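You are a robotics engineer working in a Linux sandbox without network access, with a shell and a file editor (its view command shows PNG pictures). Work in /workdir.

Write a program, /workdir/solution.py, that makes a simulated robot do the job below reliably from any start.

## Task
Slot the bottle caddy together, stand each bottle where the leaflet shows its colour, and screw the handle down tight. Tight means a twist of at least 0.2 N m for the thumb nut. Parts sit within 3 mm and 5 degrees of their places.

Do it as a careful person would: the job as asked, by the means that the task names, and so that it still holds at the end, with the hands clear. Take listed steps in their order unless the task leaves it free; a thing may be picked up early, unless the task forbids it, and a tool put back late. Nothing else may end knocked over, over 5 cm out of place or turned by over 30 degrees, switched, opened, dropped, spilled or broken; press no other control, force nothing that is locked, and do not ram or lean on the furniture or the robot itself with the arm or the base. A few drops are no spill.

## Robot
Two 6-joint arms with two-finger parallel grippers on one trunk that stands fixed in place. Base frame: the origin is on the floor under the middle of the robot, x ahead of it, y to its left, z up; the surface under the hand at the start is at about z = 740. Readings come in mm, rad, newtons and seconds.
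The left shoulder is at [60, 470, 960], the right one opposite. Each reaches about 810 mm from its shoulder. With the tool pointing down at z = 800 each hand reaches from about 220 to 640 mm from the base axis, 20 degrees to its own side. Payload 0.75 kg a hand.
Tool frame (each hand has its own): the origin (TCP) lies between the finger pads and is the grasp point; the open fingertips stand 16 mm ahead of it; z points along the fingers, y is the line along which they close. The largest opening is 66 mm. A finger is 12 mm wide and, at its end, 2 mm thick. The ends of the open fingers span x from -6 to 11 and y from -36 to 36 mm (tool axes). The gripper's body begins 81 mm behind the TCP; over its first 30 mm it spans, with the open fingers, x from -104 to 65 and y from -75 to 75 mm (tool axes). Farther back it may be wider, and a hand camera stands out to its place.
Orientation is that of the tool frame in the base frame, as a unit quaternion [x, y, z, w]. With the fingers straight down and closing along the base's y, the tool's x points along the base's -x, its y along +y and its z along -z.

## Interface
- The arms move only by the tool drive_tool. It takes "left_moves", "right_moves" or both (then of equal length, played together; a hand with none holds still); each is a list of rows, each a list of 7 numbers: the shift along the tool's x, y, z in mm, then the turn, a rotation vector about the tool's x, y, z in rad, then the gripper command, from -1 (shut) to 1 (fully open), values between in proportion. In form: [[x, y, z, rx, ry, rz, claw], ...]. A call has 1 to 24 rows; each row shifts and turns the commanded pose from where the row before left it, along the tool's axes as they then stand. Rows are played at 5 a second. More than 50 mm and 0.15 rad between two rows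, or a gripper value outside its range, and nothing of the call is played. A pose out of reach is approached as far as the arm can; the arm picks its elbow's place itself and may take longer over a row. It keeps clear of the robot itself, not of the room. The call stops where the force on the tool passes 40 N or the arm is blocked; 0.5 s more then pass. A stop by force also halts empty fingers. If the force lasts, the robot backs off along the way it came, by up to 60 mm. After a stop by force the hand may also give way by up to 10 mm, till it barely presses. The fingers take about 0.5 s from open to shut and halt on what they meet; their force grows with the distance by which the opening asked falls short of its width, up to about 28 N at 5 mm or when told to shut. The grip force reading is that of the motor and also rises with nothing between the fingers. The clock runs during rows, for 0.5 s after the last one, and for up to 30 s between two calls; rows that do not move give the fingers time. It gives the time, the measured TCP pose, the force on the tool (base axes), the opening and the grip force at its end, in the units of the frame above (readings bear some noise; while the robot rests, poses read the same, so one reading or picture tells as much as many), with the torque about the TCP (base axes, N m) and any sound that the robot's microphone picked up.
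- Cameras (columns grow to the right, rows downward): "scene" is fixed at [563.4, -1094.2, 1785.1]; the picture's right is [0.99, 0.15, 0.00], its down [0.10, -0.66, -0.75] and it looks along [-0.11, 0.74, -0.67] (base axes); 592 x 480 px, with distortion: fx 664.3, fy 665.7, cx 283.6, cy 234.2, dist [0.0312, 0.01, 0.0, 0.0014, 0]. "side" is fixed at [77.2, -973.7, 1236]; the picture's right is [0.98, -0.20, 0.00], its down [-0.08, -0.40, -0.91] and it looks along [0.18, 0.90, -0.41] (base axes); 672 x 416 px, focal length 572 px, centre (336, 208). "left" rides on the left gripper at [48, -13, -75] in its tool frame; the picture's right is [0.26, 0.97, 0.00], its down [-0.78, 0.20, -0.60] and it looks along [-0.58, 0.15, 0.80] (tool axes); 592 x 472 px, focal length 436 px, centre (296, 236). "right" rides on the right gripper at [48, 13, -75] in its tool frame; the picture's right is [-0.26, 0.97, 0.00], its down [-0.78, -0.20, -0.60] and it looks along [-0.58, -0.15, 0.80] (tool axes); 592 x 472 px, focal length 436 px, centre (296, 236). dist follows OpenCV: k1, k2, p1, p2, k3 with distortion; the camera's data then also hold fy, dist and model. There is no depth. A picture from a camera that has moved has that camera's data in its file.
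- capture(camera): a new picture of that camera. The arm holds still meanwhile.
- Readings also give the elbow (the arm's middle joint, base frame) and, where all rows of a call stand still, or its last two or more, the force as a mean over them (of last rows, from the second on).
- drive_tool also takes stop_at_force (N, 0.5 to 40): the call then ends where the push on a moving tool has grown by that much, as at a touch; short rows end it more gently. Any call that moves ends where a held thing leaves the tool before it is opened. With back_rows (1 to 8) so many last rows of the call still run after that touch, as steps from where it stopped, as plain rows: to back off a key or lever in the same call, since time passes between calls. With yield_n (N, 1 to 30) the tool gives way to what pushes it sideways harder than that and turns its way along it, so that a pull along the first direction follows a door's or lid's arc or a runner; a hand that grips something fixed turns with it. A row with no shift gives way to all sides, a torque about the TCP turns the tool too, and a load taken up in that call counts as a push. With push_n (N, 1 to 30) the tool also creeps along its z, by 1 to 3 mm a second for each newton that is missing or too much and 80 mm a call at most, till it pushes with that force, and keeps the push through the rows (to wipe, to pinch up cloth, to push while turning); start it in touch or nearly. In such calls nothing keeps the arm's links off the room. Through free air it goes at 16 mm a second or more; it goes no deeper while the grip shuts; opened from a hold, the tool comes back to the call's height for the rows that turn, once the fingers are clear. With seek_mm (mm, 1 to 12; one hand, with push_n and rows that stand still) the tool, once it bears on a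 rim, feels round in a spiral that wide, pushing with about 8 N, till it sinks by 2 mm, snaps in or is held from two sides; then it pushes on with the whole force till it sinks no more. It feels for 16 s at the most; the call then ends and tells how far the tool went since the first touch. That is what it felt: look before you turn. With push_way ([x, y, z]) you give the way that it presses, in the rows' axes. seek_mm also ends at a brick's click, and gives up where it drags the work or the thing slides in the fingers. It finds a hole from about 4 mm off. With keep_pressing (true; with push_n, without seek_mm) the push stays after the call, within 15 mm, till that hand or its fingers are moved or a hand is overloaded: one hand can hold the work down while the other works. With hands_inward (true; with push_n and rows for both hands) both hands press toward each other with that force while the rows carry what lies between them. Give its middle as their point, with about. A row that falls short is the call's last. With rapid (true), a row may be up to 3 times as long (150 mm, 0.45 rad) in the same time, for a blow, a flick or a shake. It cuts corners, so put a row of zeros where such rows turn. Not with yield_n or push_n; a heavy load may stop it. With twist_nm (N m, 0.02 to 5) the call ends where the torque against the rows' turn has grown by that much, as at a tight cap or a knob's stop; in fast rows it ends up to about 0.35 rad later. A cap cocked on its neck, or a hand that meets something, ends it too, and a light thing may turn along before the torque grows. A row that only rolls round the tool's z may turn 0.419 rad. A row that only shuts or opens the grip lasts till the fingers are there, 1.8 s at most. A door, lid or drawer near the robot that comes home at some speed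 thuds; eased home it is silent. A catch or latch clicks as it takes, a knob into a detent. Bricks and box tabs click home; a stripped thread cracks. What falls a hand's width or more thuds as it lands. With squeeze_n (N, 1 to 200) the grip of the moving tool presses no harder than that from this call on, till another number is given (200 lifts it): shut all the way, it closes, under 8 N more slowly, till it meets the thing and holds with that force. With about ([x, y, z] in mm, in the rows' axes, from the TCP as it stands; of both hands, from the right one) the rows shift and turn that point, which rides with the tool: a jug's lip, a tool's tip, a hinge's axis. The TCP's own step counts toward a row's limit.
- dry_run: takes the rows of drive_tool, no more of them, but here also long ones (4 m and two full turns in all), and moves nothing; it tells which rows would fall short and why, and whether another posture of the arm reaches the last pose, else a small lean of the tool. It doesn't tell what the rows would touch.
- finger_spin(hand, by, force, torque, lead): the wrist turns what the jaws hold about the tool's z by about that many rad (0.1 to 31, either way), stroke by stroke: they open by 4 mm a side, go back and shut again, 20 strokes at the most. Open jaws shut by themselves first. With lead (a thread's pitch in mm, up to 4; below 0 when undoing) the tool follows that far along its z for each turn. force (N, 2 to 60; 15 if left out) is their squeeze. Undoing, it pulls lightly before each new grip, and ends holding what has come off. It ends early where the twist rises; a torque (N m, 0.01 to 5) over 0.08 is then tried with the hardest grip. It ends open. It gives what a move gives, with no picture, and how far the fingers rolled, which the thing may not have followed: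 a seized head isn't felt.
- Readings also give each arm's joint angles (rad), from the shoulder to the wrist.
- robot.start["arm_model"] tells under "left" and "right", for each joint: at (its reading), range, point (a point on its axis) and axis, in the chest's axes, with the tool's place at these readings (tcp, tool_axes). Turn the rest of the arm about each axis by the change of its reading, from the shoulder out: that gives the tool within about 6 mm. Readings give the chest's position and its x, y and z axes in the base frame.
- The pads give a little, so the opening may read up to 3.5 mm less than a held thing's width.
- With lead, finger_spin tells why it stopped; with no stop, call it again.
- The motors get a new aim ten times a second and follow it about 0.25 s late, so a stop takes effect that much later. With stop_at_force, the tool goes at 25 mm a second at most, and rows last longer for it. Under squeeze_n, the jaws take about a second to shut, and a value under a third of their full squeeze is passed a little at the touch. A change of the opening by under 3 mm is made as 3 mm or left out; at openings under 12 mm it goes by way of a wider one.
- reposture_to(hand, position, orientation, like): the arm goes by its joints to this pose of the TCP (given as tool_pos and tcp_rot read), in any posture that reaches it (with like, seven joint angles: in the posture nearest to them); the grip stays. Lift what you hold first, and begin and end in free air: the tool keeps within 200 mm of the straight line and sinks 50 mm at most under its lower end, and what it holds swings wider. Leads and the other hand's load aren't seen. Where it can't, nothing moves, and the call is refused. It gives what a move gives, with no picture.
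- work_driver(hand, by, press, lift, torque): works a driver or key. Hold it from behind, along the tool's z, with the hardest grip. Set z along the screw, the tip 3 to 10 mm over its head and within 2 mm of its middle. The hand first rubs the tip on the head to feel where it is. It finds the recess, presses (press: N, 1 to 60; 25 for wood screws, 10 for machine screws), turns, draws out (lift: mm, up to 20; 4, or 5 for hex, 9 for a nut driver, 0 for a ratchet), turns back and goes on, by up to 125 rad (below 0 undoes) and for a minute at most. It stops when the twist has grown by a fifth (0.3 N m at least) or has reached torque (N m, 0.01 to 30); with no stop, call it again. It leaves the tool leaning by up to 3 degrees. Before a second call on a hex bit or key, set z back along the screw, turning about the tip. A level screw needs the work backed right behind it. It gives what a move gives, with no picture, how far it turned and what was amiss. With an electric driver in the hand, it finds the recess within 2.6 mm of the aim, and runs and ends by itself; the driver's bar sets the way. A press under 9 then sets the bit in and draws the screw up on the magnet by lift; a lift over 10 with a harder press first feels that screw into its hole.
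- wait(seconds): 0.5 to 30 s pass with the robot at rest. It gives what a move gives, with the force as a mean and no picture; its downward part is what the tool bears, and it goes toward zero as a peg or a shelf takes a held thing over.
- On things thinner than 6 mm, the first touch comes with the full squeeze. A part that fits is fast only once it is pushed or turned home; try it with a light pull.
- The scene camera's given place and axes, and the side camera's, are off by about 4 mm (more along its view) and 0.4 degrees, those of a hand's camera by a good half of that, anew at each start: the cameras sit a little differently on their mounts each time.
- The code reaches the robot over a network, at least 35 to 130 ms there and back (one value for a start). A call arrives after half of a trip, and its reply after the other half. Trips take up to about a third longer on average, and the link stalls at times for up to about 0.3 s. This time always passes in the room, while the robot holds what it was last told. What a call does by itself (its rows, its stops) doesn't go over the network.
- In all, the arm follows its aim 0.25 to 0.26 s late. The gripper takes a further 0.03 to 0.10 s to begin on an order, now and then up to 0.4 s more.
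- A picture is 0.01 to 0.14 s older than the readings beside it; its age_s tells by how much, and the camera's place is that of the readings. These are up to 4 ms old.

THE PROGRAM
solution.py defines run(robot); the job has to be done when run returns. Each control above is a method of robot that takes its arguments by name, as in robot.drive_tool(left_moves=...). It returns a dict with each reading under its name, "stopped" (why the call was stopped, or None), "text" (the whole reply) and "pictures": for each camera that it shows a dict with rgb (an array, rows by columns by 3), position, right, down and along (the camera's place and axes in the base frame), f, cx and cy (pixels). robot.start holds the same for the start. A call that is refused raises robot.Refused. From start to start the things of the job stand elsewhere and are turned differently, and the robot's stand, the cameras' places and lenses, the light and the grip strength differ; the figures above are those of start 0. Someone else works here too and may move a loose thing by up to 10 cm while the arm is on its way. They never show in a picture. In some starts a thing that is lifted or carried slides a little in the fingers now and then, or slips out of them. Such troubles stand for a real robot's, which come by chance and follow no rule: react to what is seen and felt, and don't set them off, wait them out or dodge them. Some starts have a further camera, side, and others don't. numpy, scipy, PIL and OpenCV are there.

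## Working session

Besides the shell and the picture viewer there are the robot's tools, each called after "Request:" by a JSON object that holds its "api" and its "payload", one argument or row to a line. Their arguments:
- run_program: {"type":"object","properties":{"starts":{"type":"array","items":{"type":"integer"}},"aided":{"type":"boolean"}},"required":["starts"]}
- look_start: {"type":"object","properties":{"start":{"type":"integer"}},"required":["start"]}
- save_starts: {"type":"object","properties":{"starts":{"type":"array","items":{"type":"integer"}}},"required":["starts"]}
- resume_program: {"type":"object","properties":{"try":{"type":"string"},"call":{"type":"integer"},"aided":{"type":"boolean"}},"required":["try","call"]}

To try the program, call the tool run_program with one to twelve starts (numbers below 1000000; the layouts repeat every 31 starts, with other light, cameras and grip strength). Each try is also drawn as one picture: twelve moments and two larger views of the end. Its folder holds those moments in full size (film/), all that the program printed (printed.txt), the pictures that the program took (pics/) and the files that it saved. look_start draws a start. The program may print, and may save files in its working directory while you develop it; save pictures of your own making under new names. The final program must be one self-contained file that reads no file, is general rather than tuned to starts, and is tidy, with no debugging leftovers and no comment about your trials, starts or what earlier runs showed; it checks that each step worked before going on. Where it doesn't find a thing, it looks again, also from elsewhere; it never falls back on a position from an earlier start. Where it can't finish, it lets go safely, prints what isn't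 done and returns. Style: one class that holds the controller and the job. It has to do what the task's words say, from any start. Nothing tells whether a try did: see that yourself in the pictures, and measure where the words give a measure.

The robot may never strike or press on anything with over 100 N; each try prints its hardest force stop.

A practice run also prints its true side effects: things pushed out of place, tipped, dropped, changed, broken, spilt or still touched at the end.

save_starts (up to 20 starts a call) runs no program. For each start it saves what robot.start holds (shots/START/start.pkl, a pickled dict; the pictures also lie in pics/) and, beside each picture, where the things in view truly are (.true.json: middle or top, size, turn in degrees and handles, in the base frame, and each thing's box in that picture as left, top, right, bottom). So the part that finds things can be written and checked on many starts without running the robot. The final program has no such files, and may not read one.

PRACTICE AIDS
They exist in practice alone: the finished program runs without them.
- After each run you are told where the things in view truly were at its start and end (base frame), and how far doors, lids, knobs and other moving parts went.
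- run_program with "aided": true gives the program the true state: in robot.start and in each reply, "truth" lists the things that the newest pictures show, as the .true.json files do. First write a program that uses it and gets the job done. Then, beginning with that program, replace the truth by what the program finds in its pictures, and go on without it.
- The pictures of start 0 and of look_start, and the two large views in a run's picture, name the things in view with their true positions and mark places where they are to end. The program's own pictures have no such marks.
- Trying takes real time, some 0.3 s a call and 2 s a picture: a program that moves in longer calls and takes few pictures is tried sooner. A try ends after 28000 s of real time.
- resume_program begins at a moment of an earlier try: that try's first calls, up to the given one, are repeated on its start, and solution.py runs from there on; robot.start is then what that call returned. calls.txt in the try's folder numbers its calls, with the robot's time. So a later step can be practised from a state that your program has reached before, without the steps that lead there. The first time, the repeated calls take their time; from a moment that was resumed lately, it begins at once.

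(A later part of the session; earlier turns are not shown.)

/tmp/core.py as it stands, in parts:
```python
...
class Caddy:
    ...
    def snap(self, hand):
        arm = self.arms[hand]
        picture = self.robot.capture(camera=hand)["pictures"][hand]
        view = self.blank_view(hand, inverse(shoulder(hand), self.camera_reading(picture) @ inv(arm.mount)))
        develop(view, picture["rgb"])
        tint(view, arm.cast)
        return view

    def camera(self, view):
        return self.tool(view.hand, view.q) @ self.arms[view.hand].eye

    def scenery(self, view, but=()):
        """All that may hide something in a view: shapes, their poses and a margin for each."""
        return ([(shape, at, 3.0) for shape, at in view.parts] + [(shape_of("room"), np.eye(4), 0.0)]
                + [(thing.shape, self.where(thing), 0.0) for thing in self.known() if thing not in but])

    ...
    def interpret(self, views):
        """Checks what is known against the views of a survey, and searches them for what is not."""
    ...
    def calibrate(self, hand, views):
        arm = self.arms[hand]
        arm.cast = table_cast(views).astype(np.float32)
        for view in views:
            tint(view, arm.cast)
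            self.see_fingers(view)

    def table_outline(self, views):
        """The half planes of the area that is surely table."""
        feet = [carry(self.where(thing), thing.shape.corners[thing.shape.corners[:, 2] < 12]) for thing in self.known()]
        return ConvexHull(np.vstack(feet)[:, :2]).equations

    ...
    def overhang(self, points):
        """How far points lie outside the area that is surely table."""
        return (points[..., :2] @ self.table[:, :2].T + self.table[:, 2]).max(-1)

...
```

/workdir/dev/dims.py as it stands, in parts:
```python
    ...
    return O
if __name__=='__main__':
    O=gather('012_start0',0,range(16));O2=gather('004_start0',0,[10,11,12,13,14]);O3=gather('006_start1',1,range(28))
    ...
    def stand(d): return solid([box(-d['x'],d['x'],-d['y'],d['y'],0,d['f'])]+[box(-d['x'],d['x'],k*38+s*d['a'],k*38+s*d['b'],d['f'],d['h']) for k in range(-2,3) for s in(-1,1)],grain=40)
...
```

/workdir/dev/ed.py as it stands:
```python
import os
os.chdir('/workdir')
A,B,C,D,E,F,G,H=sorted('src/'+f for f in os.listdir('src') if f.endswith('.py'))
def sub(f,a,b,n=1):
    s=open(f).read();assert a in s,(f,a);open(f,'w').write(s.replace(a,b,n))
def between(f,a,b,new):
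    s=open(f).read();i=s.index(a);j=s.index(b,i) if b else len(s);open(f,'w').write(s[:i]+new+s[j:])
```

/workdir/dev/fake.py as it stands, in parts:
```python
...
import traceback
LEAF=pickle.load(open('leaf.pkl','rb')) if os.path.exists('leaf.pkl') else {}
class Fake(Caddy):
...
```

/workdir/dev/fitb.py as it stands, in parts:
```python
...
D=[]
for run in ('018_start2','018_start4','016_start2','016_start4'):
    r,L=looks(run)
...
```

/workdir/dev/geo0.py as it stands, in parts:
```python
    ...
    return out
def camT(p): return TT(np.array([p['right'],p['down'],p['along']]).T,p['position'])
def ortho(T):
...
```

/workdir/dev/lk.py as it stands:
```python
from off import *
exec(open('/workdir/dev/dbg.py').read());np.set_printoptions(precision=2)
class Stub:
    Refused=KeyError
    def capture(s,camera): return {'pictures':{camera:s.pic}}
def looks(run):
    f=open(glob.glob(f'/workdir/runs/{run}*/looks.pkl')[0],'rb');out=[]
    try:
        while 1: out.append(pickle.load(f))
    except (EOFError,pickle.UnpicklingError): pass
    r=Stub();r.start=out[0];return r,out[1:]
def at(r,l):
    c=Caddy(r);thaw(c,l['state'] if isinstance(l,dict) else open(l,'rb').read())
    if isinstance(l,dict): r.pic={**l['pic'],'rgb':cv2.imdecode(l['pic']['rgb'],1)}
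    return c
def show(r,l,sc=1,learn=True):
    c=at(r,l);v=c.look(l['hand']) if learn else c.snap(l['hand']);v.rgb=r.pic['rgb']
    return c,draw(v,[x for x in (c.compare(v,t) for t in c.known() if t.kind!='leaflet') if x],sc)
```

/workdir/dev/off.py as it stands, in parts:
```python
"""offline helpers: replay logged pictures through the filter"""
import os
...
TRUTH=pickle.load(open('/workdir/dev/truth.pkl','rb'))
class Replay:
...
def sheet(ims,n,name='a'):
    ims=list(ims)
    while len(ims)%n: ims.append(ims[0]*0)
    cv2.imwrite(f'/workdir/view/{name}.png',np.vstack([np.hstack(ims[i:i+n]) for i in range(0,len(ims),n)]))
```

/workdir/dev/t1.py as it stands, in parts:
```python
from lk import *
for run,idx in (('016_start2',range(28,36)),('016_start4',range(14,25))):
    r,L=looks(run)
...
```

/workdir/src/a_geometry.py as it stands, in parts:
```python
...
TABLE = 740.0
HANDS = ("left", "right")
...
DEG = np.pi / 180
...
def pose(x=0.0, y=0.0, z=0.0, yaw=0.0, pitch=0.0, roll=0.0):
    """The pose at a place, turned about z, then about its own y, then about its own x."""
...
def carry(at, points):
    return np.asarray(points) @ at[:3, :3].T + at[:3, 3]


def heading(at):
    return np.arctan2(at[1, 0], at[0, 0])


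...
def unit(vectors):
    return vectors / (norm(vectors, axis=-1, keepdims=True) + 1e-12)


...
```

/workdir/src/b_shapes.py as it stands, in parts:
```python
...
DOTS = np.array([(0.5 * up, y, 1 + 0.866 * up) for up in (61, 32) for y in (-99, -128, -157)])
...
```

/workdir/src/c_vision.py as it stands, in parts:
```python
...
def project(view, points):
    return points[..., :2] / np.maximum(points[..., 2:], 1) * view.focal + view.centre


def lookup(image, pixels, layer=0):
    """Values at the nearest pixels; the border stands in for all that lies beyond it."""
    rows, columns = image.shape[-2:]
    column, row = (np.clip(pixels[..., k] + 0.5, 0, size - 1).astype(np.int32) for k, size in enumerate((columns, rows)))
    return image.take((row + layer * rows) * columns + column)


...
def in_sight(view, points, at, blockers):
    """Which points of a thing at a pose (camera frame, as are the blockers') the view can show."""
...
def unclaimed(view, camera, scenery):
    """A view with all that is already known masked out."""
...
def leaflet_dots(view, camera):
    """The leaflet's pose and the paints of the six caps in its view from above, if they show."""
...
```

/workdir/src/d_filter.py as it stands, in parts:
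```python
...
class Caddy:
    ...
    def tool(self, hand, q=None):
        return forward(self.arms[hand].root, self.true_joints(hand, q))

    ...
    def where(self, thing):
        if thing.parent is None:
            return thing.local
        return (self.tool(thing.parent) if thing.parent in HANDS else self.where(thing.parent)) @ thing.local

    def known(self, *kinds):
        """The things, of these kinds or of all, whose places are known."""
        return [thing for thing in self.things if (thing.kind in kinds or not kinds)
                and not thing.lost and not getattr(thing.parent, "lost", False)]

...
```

```bash
cd /workdir/dev; mkdir -p keep; for s in 40 41 42 43 44 45 46 47 48 49 50 51; do mkdir -p keep/015_start$s; cp ../runs/015_start$s/looks.pkl keep/015_start$s/; done
sed -i "s#f=open(glob.glob(f'/workdir/runs/{run}\*/looks.pkl')\[0\],'rb')#f=open((glob.glob(f'/workdir/runs/{run}*/looks.pkl')+glob.glob(f'/workdir/dev/keep/{run}*/looks.pkl'))[0],'rb')#" lk.py
cat > tab.py <<'EOF'
from lk import *
def resurvey(run):
    r,L=looks(run);c=at(r,L[0]);c.snags=[];V=[]
    for t in c.things: t.home=None
    for l in L:
        c.reading=at(r,l).reading;v=c.snap(l['hand']);v.rgb=r.pic['rgb'];V.append(v)
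    for h in HANDS: c.calibrate(h,[v for v in V if v.hand==h])
    c.interpret(V);return c,V
if __name__=='__main__':
  ims=[];LEAF={}
  for st in range(40,52):
    c,V=resurvey(f'015_start{st}');LEAF[st%31]=c.leaflet.local
    X,Y=np.meshgrid(np.arange(900,100,-4),np.arange(800,-800,-4),indexing='ij');P=np.c_[X.ravel(),Y.ravel(),np.full(X.size,TABLE)]
    tot=np.zeros((len(P),2));n=np.zeros(len(P))
    for v in V:
        back=inv(c.camera(v));seen=in_sight(v,P,back,[(o,back@p,m+2) for o,p,m in c.scenery(v)]);px=project(v,carry(back,P))
        for k in (0,1): tot[:,k]+=seen*(lookup(cv2.blur(v.chroma[...,k].astype(np.float32),(5,5)),px)-c.arms[v.hand].cast[k])
        n+=seen
    ch=tot/np.maximum(n,1)[:,None];im=np.clip(128+600*np.c_[ch[:,1],0*n,ch[:,0]],0,255)*(n>0)[:,None];im=im.reshape(*X.shape,3).astype(np.uint8).copy()
    c.table=c.table_outline(V);im[(np.abs(c.overhang(P))<2).reshape(X.shape)]=(0,255,0)
    cv2.putText(im,str(st%31),(5,20),0,.7,(255,255,255),2);ims.append(im);print(st%31,c.leaflet.local[:2,3],round(heading(c.leaflet.local)/DEG),[t.kind for t in c.things if t.lost],end='; ',flush=True)
  sheet(ims,3);pickle.dump(LEAF,open('leaf.pkl','wb'))
EOF
timeout 570 ./py tab.py
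```

```text
9 [785.47 118.13] -14 []; 10 [755.98 126.43] -13 []; 11 [589.25 457.85] -7 ['cider']; 12 [647.54 284.1 ] 8 []; 13 [745.59 123.3 ] -11 []; 14 [691.66 285.21] 3 []; 15 [766.16 241.28] 1 []; 16 [726.2  176.14] 0 []; 17 [651.64 385.54] 1 []; 18 [721.81 266.47] -23 []; 19 [699.33 241.27] -2 []; 20 [764.9 185.6] -4 []; 
```

View /workdir/view/a.png

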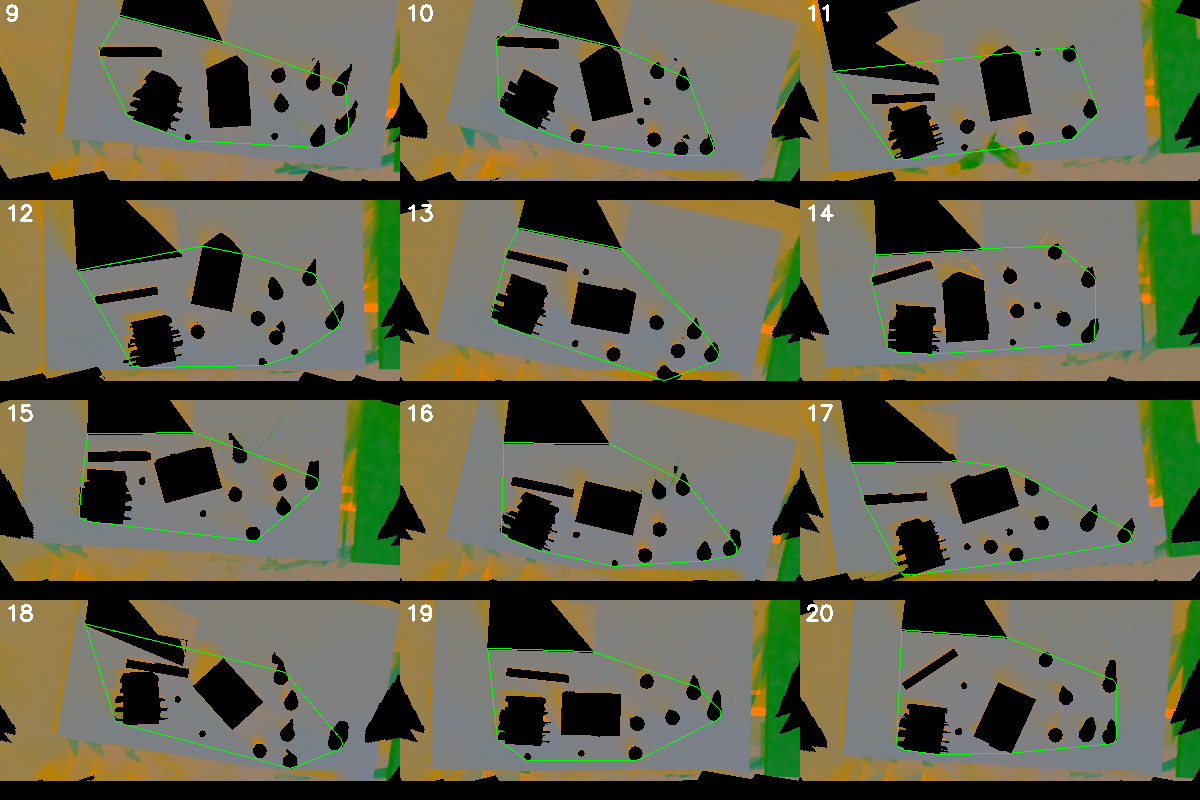

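```bash
cd /workdir/dev; cat > t14.py <<'EOF'
from tab import *
ims=[]
for st in (42,49,43):
    c,V=resurvey(f'015_start{st}');k=0
    for i,v in enumerate(V):
        f=leaflet_dots(v,c.camera(v))
        if f:
            print(st,i,f[0][:3,3],round(heading(f[0])/DEG,1),''.join(p[0] for p in f[1]))
            if k<2:
                im=v.rgb[...,::-1].copy();back=inv(c.camera(v))@f[0]
                for p in project(v,carry(back,np.vstack([DOTS,c.leaflet.shape.points]))): cv2.circle(im,tuple(p.astype(int)),1,(0,255,0),-1)
                ims.append(cv2.rotate(im,cv2.ROTATE_180));k+=1
    print(len(V))
sheet(ims,3)
EOF
timeout 570 ./py t14.py
```

```text
42 8 [590.49 459.33 740.  ] -6.6 byrryb
42 10 [592.32 460.59 740.  ] -7.2 byrryb
42 12 [590.73 458.52 740.  ] -6.9 byrryb
42 13 [591.91 458.76 740.  ] -7.0 byrryb
14
49 2 [718.91 269.92 740.  ] -19.8 byrryb
49 5 [717.4  268.53 740.  ] -19.9 byrryb
14
43 1 [648.61 284.5  740.  ] 8.6 byrryb
43 2 [648.6  284.61 740.  ] 9.1 byrryb
43 3 [650.53 286.09 740.  ] 8.3 byrryb
43 5 [648.61 283.52 740.  ] 8.8 byrryb
43 6 [649.85 285.25 740.  ] 8.5 byrryb
43 9 [651.52 288.4  740.  ] 8.8 byrryb
14
```

View /workdir/view/a.png

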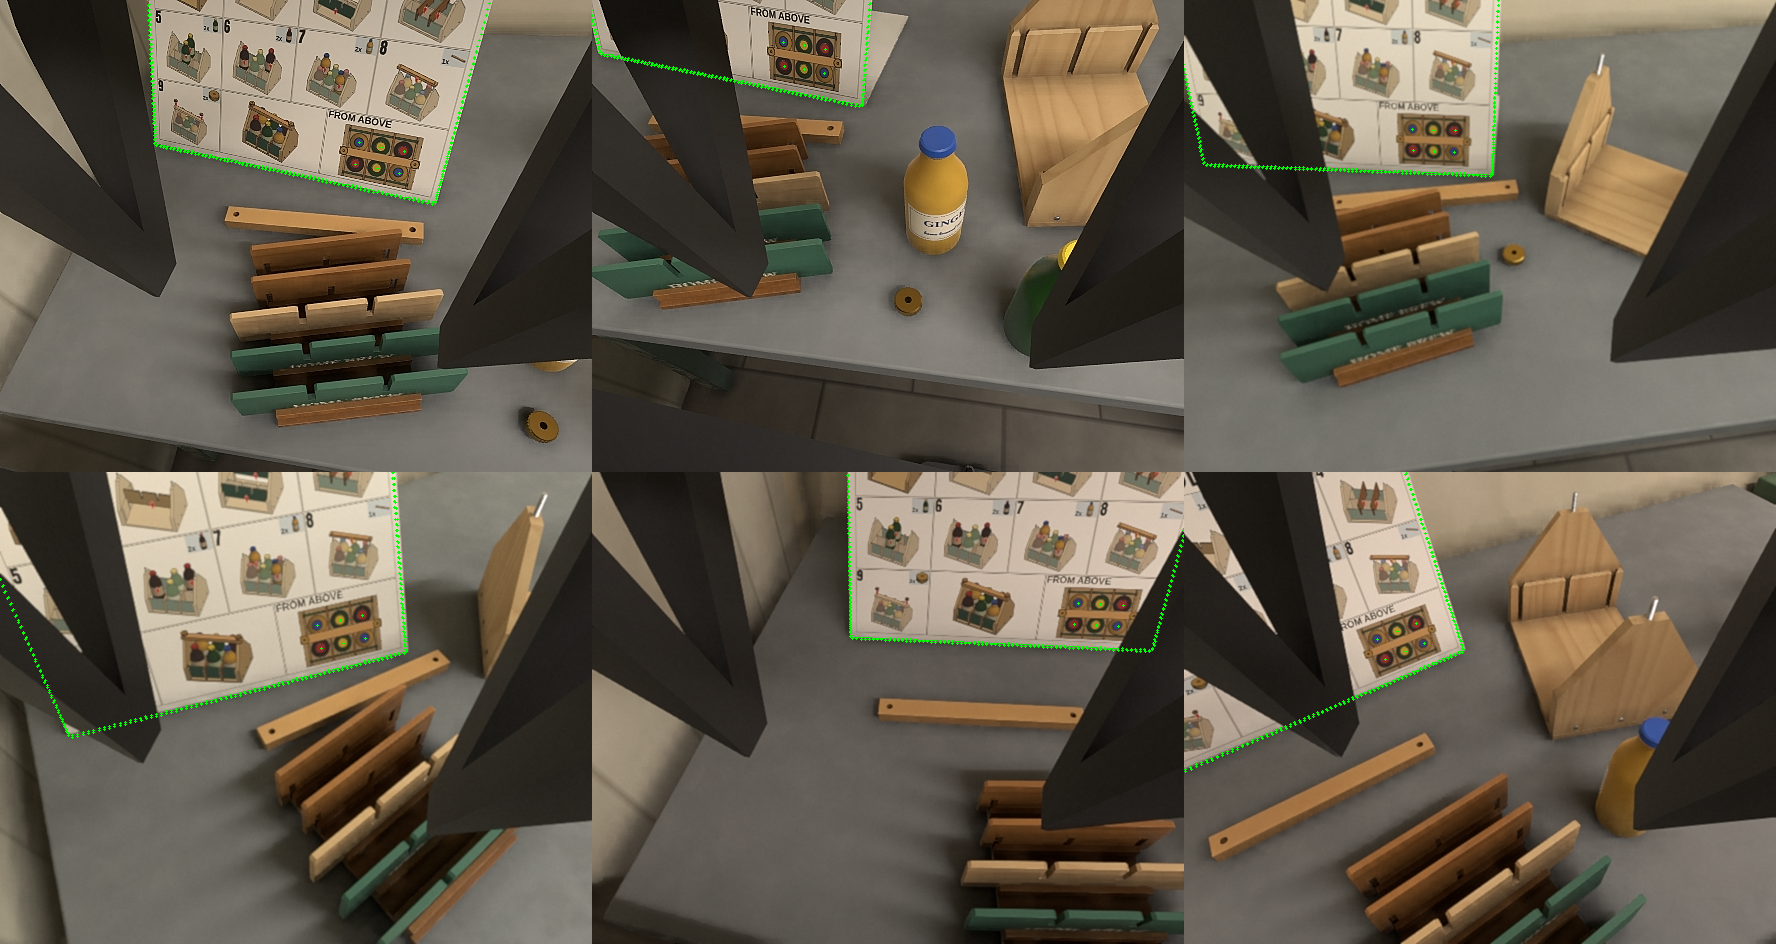

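```bash
cd /workdir/dev; cat > t15.py <<'EOF'
from off import *
import json
rows=[]
for s in sorted(TRUTH):
    b=[t for t in TRUTH[s] if 'side board' in t['name']][0];m=[t for t in TRUTH[s] if 'middle board' in t['name']][0]
    n=unit(np.subtract(m['centre'],b['centre'])*1.)
    rows.append((n@unit(np.array([563,-1094,1785.])-b['centre']),s))
rows.sort();print(rows[-4:])
ims=[]
for _,s in rows[-4:]:
    p=Replay(s).start['pictures']['scene'];b=[t for t in TRUTH[s] if 'middle board' in t['name']][0]
    d=np.subtract(b['centre'],p['position']);u=p['cx']+p['f']*(d@p['right'])/(d@p['along']);v=p['cy']+p['f']*(d@p['down'])/(d@p['along'])
    ims.append(cv2.warpAffine(p['rgb'][...,::-1],np.array([[4,0,200-4*u],[0,4,200-4*v]]),(400,400),flags=cv2.INTER_CUBIC))
sheet(ims,4)
from lk import *
best=[]
for run in ('016_start2','016_start4','018_start4','026_start2'):
    r,L=looks(run)
    for i,l in enumerate(L):
        c=at(r,l)
        if c.stand.lost: continue
        cam=c.tool(l['hand'])@c.arms[l['hand']].eye
        for t in c.known('side'):
            A=c.where(t);n=A[:3,1];mid=carry(A,[0,0,40]);q=carry(inv(cam),mid)
            if q[2]>0 and abs(q[0]/q[2])<.4 and abs(q[1]/q[2])<.4: best.append((n@unit(cam[:3,3]-mid),run,i,r.pic['rgb']))
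best.sort(key=lambda b:-b[0]);print([b[:3] for b in best[:6]])
sheet([cv2.rotate(b[3][...,::-1],cv2.ROTATE_180) for b in best[:9:3]],3,'b')
EOF
./py t15.py
```

```text
[(0.45293031729806393, 36), (0.4569041239763074, 5), (0.6321610729135599, 0), (0.6326179181247981, 31)]
[(0.16585466568942536, '018_start4', 51), (0.16584957741830395, '018_start4', 35), (-0.0805988418679125, '018_start4', 51), (-0.08153562845152511, '018_start4', 64), (-0.08422683555241552, '018_start4', 65), (-0.08458753105198591, '018_start4', 72)]
```

View /workdir/view/b.png

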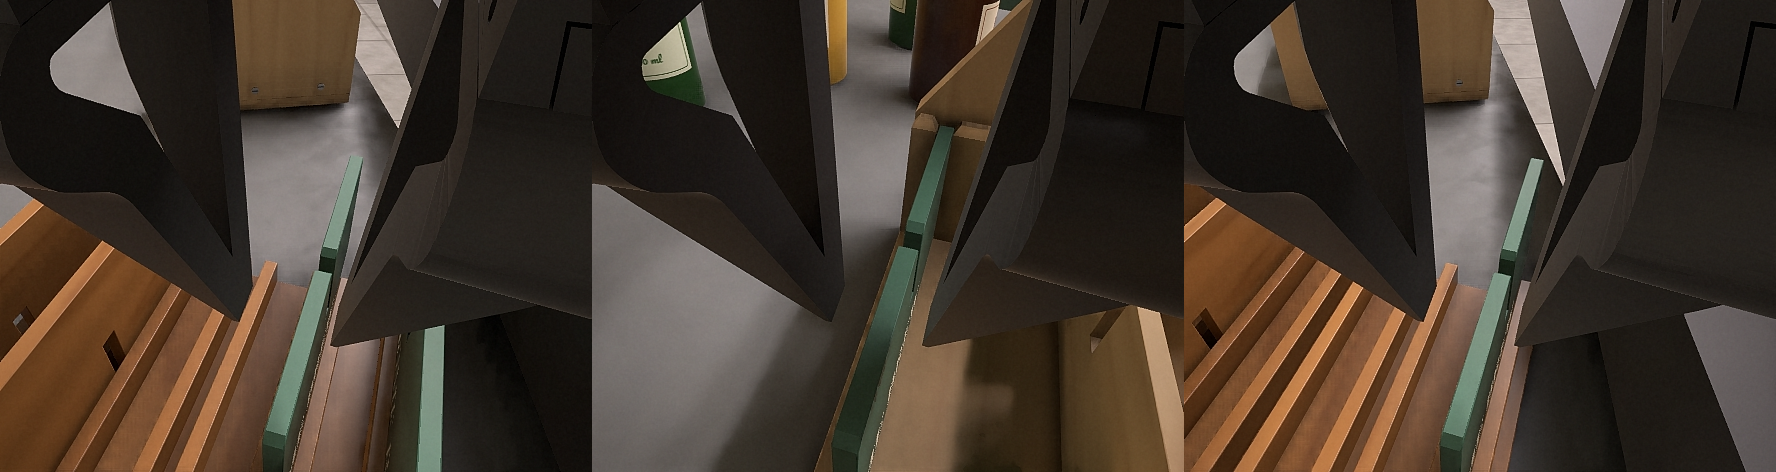

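View /workdir/view/a.png

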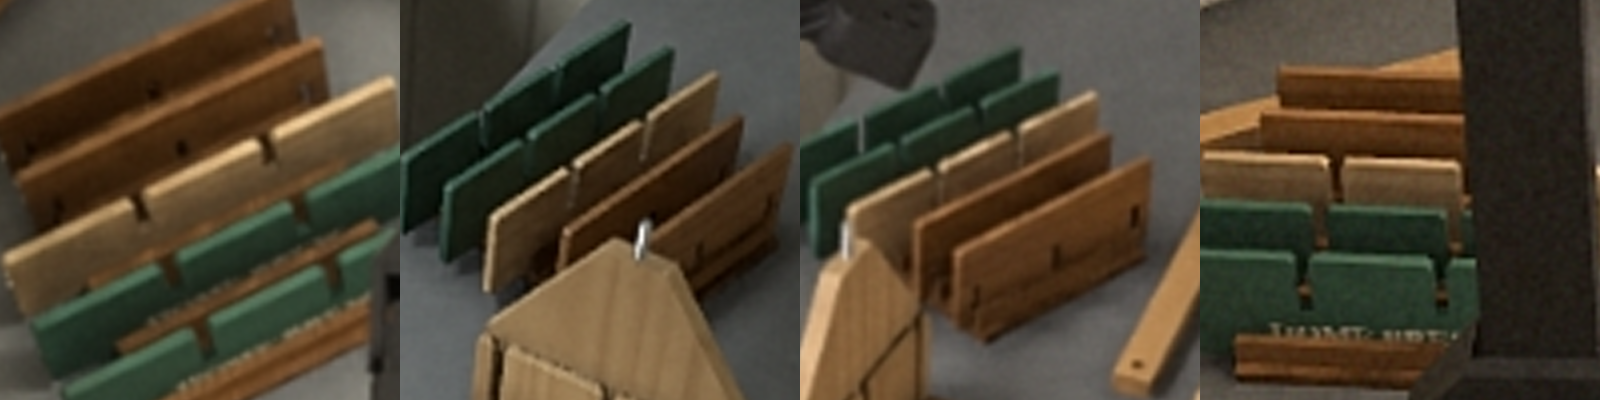

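```bash
cd /workdir/dev; cat > /tmp/e.py <<'EOF'
from ed import *
between(E,'    def table_outline',None,'''    def table_outline(self, views):
        """The half planes of the table: each side lies a little short of where the grey round the things ends."""
        points = np.array(list(product(range(100, 1000, 10), range(-900, 1000, 10), [TABLE])))
        votes = np.zeros(len(points))
        for view in views:
            back, cast = inv(self.camera(view)), self.arms[view.hand].cast
            grey = norm(cv2.blur(view.chroma.astype(np.float32), (7, 7)) - cast, axis=2) < 0.045
            free = in_sight(unclaimed(view, self.camera(view), self.scenery(view)), points, back, [])
            votes += free * np.where(lookup(grey, project(view, carry(back, points))), 1, -1)
        feet = np.vstack([carry(self.where(thing), thing.shape.corners[thing.shape.corners[:, 2] < 12])
                          for thing in self.known()])

        def side(angle):
            outward, along = pose(yaw=angle)[:3, :2].T
            least, beyond = (feet @ outward).max(), points @ outward
            near = (points @ along > (feet @ along).min()) & (points @ along < (feet @ along).max())
            strips = np.bincount(((beyond[near] - least) / 5).clip(0).astype(int), np.sign(votes[near]))
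            scores = np.cumsum(strips - 3)
            return scores.max() - strips.sum() / 2, [*outward[:2], -least - max(0, 5 * scores.argmax() - 10)]
        front = max(np.arange(150, 211) * DEG, key=lambda angle: side(angle)[0])
        return np.array([side(front + quarter * np.pi / 2)[1] for quarter in range(4)])
''')
EOF
./py /tmp/e.py; sed -i 's/LEAF\[st%31\]=c.leaflet.local/pass/; s/c.table=c.table_outline(V);/c.table=c.table_outline(V);LEAF[st%31]=(c.leaflet.local,c.table);/' tab.py; timeout 570 ./py tab.py
```

```text
9 [785.47 118.13] -14 []; 10 [755.98 126.43] -13 []; 11 [589.25 457.85] -7 ['cider']; 12 [647.54 284.1 ] 8 []; 13 [745.59 123.3 ] -11 []; 14 [691.66 285.21] 3 []; 15 [766.16 241.28] 1 []; 16 [726.2  176.14] 0 []; 17 [651.64 385.54] 1 []; 18 [721.81 266.47] -23 []; 19 [699.33 241.27] -2 []; 20 [764.9 185.6] -4 []; 
```

View /workdir/view/a.png

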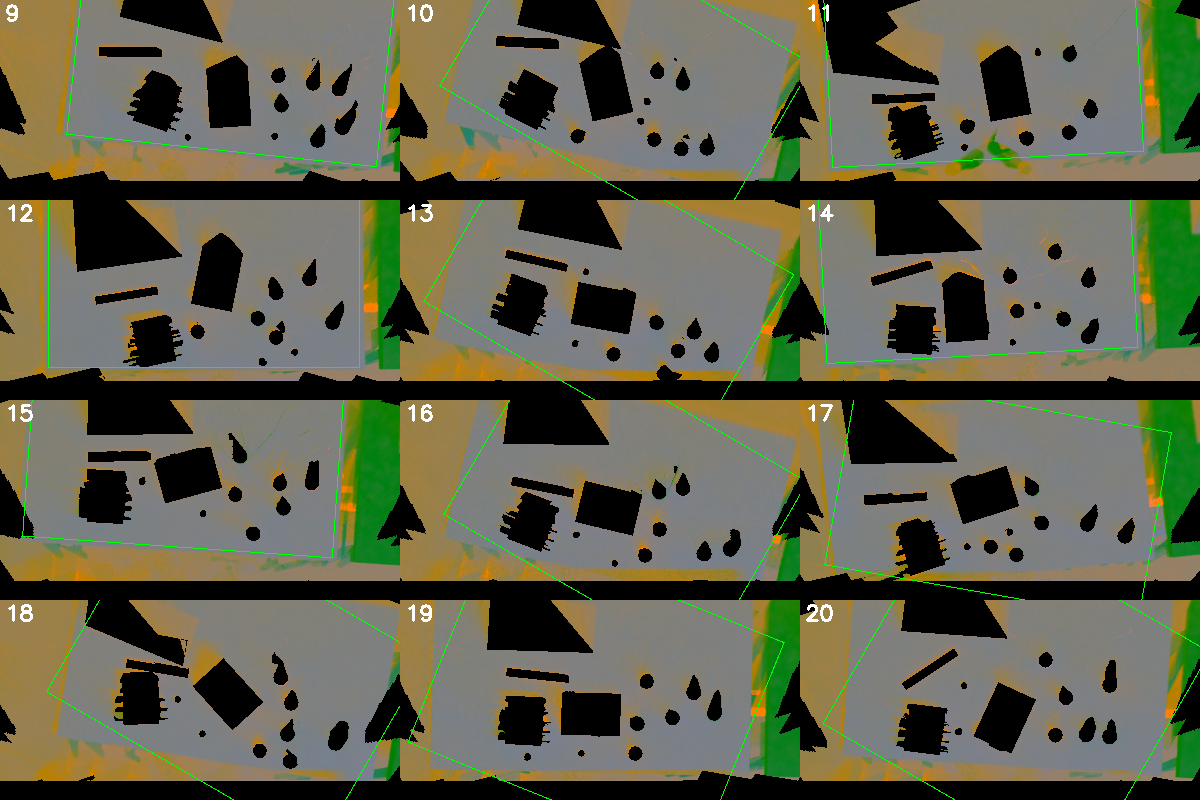

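```bash
cd /workdir/dev; cat > /tmp/e.py <<'EOF'
from ed import *
between(E,'        def side(angle):',None,'''        def side(facing, angles):
            along = pose(yaw=facing)[:3, 1]
            near, options = np.abs(points @ along - (feet @ along).mean()) < 0.6 * np.ptp(feet @ along), []
            for outward in (pose(yaw=facing + angle * DEG)[:3, 0] for angle in angles):
                least = (feet @ outward).max()
                strips = ((points[near] @ outward - least) / 5).clip(0).astype(int)
                scores = np.cumsum(np.bincount(strips, np.sign(votes[near])) - 3)
                options.append((scores.max(), [*outward[:2], -least - max(0, 5 * scores.argmax() - 10)]))
            return max(options)[1]
        front = side(np.pi, range(-25, 26))
        return np.array([front, *(side(np.arctan2(front[1], front[0]) + k * np.pi / 2, [0]) for k in (1, 2, 3))])
''')
EOF
./py /tmp/e.py; sed -i 's/print(st%31,c.leaflet.*/print(st%31,report(c,st%31),flush=True)/; s/^from lk import \*/from lk import *\nfrom s1 import report/' tab.py; timeout 570 ./py tab.py
```

```text
9 fra 6/-0 sid 7/-1 sid 7/-1 mid 7/-1 cro 7/-1 cro 7/-1 bit 9 bit 9 cid 4 cid 6 gin 6 gin 4 han 8/-1 nut 6 nut 5 sta 7/-1
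10 fra 9/-1 sid 12/-1 sid 12/-1 mid 12/-1 cro 11/-1 cro 11/-1 bit 11 bit 6 cid 5 cid 8 gin 6 gin 6 han 13/-1 nut 8 nut 7 sta 12/-1
11 fra 2/-0 sid 2/-0 sid 2/-0 mid 1/-0 cro 2/-0 cro 1/-0 bit 3 bit 4 cid 2 cid 477 gin 4 gin 5 han 2/-1 nut 3 nut 3 sta 1/-0
12 fra 7/-0 sid 7/0 sid 6/0 mid 6/0 cro 6/0 cro 6/0 bit 9 bit 9 cid 6 cid 7 gin 7 gin 6 han 5/0 nut 7 nut 6 sta 6/0
13 fra 4/-0 sid 4/-0 sid 4/-0 mid 4/-0 cro 4/-0 cro 4/-0 bit 5 bit 4 cid 4 cid 4 gin 5 gin 5 han 6/0 nut 6 nut 5 sta 4/-0
14 fra 3/0 sid 2/0 sid 3/0 mid 3/0 cro 2/-0 cro 2/0 bit 3 bit 4 cid 2 cid 2 gin 5 gin 5 han 4/0 nut 3 nut 2 sta 3/0
15 fra 6/-1 sid 4/-0 sid 4/-0 mid 4/-0 cro 4/-0 cro 4/-0 bit 6 bit 6 cid 7 cid 6 gin 8 gin 11 han 6/-0 nut 5 nut 5
16 fra 2/1 sid 2/-0 sid 2/-0 mid 2/-0 cro 2/-0 cro 3/-0 bit 2 bit 5 cid 3 cid 6 gin 1 gin 0 han 2/1 nut 1 nut 2 sta 2/-0
17 fra 6/-0 sid 6/0 sid 6/0 mid 6/0 cro 6/0 cro 7/0 bit 4 bit 6 cid 6 cid 7 gin 5 gin 1 han 6/-0 nut 6 nut 6 sta 6/0
18 fra 4/0 sid 4/-0 sid 4/-0 mid 4/-0 cro 4/-0 cro 4/-0 bit 4 bit 7 cid 4 cid 3 gin 3 gin 2 han 3/0 nut 3 nut 4 sta 4/-0
19 fra 1/1 sid 1/-0 sid 0/-0 mid 0/-0 cro 0/-0 cro 0/-0 bit 2 bit 3 cid 4 cid 2 gin 1 gin 3 han 1/-0 nut 0 nut 0 sta 0/-0
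20 fra 2/0 sid 3/1 sid 3/1 mid 4/1 cro 4/1 cro 4/1 bit 4 bit 3 cid 0 cid 2 gin 3 gin 1 han 5/1 nut 3 nut 3 sta 4/1
```

View /workdir/view/a.png

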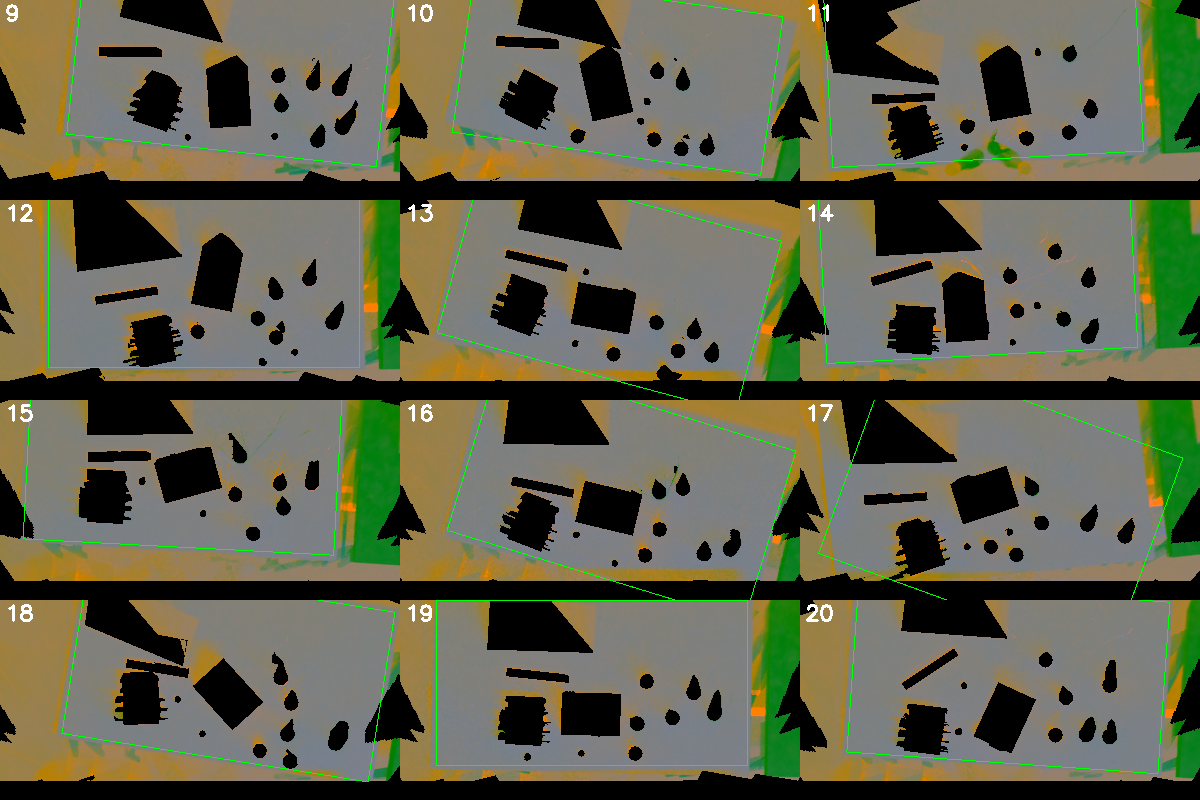

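```bash
cd /workdir/dev; cat > /tmp/e.py <<'EOF'
from ed import *
sub(E,'np.cumsum(np.bincount(strips, np.sign(votes[near])) - 3)','np.cumsum(np.bincount(strips, np.where(votes[near] > 0, 1, -1.5)))')
EOF
./py /tmp/e.py; sed -i 's/print(st%31,report(c,st%31),flush=True)/pass/' tab.py; timeout 570 ./py tab.py
```

```text
(no output)
```

View /workdir/view/a.png

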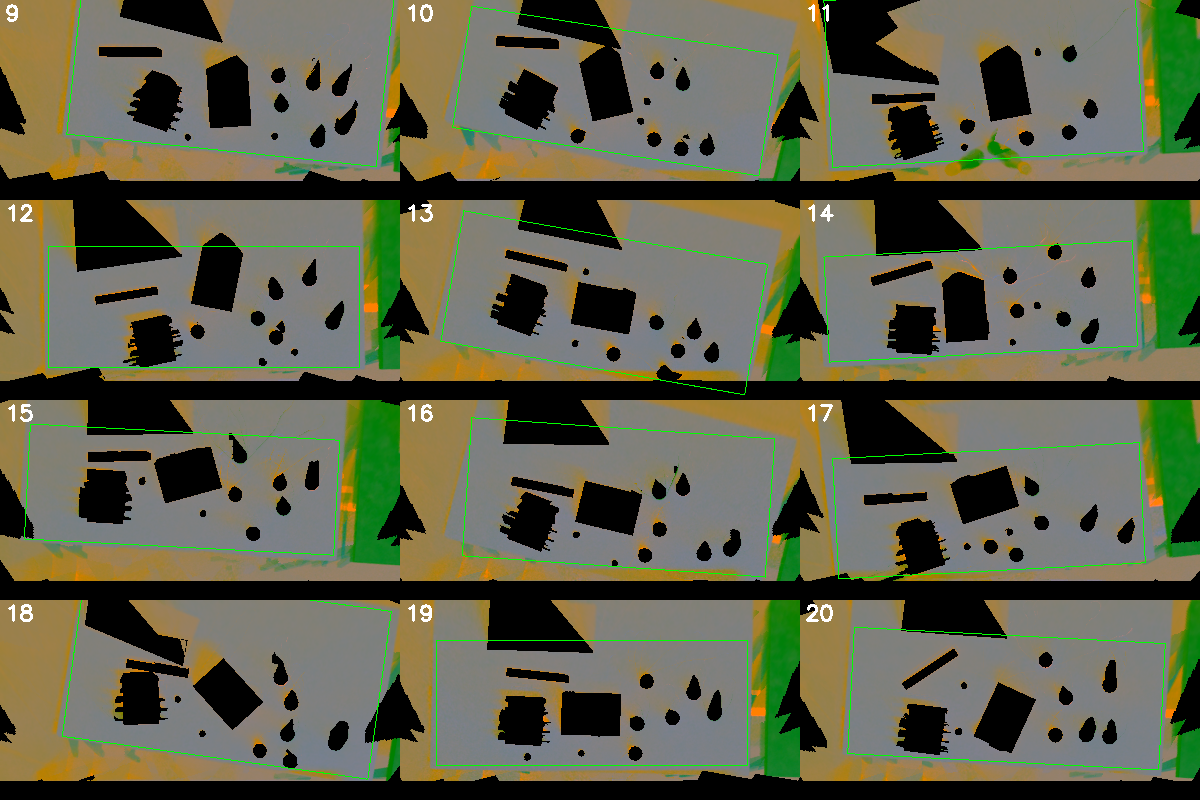

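```bash
cd /workdir/dev; cat > /tmp/e.py <<'EOF'
from ed import *
sub(E,'np.cumsum(np.bincount(strips, np.where(votes[near] > 0, 1, -1.5)))','np.cumsum(np.bincount(strips, np.interp(votes[near], (-1, 0, 1), (-3, -0.2, 1))))')
sub(E,'''            free = in_sight(unclaimed(view, self.camera(view), self.scenery(view)), points, back, [])
''','''            free = in_sight(view, points, back, [(shape, back @ at, 20) for shape, at, _ in self.scenery(view)])
''')
EOF
./py /tmp/e.py; timeout 570 ./py tab.py
```

```text
(no output)
```

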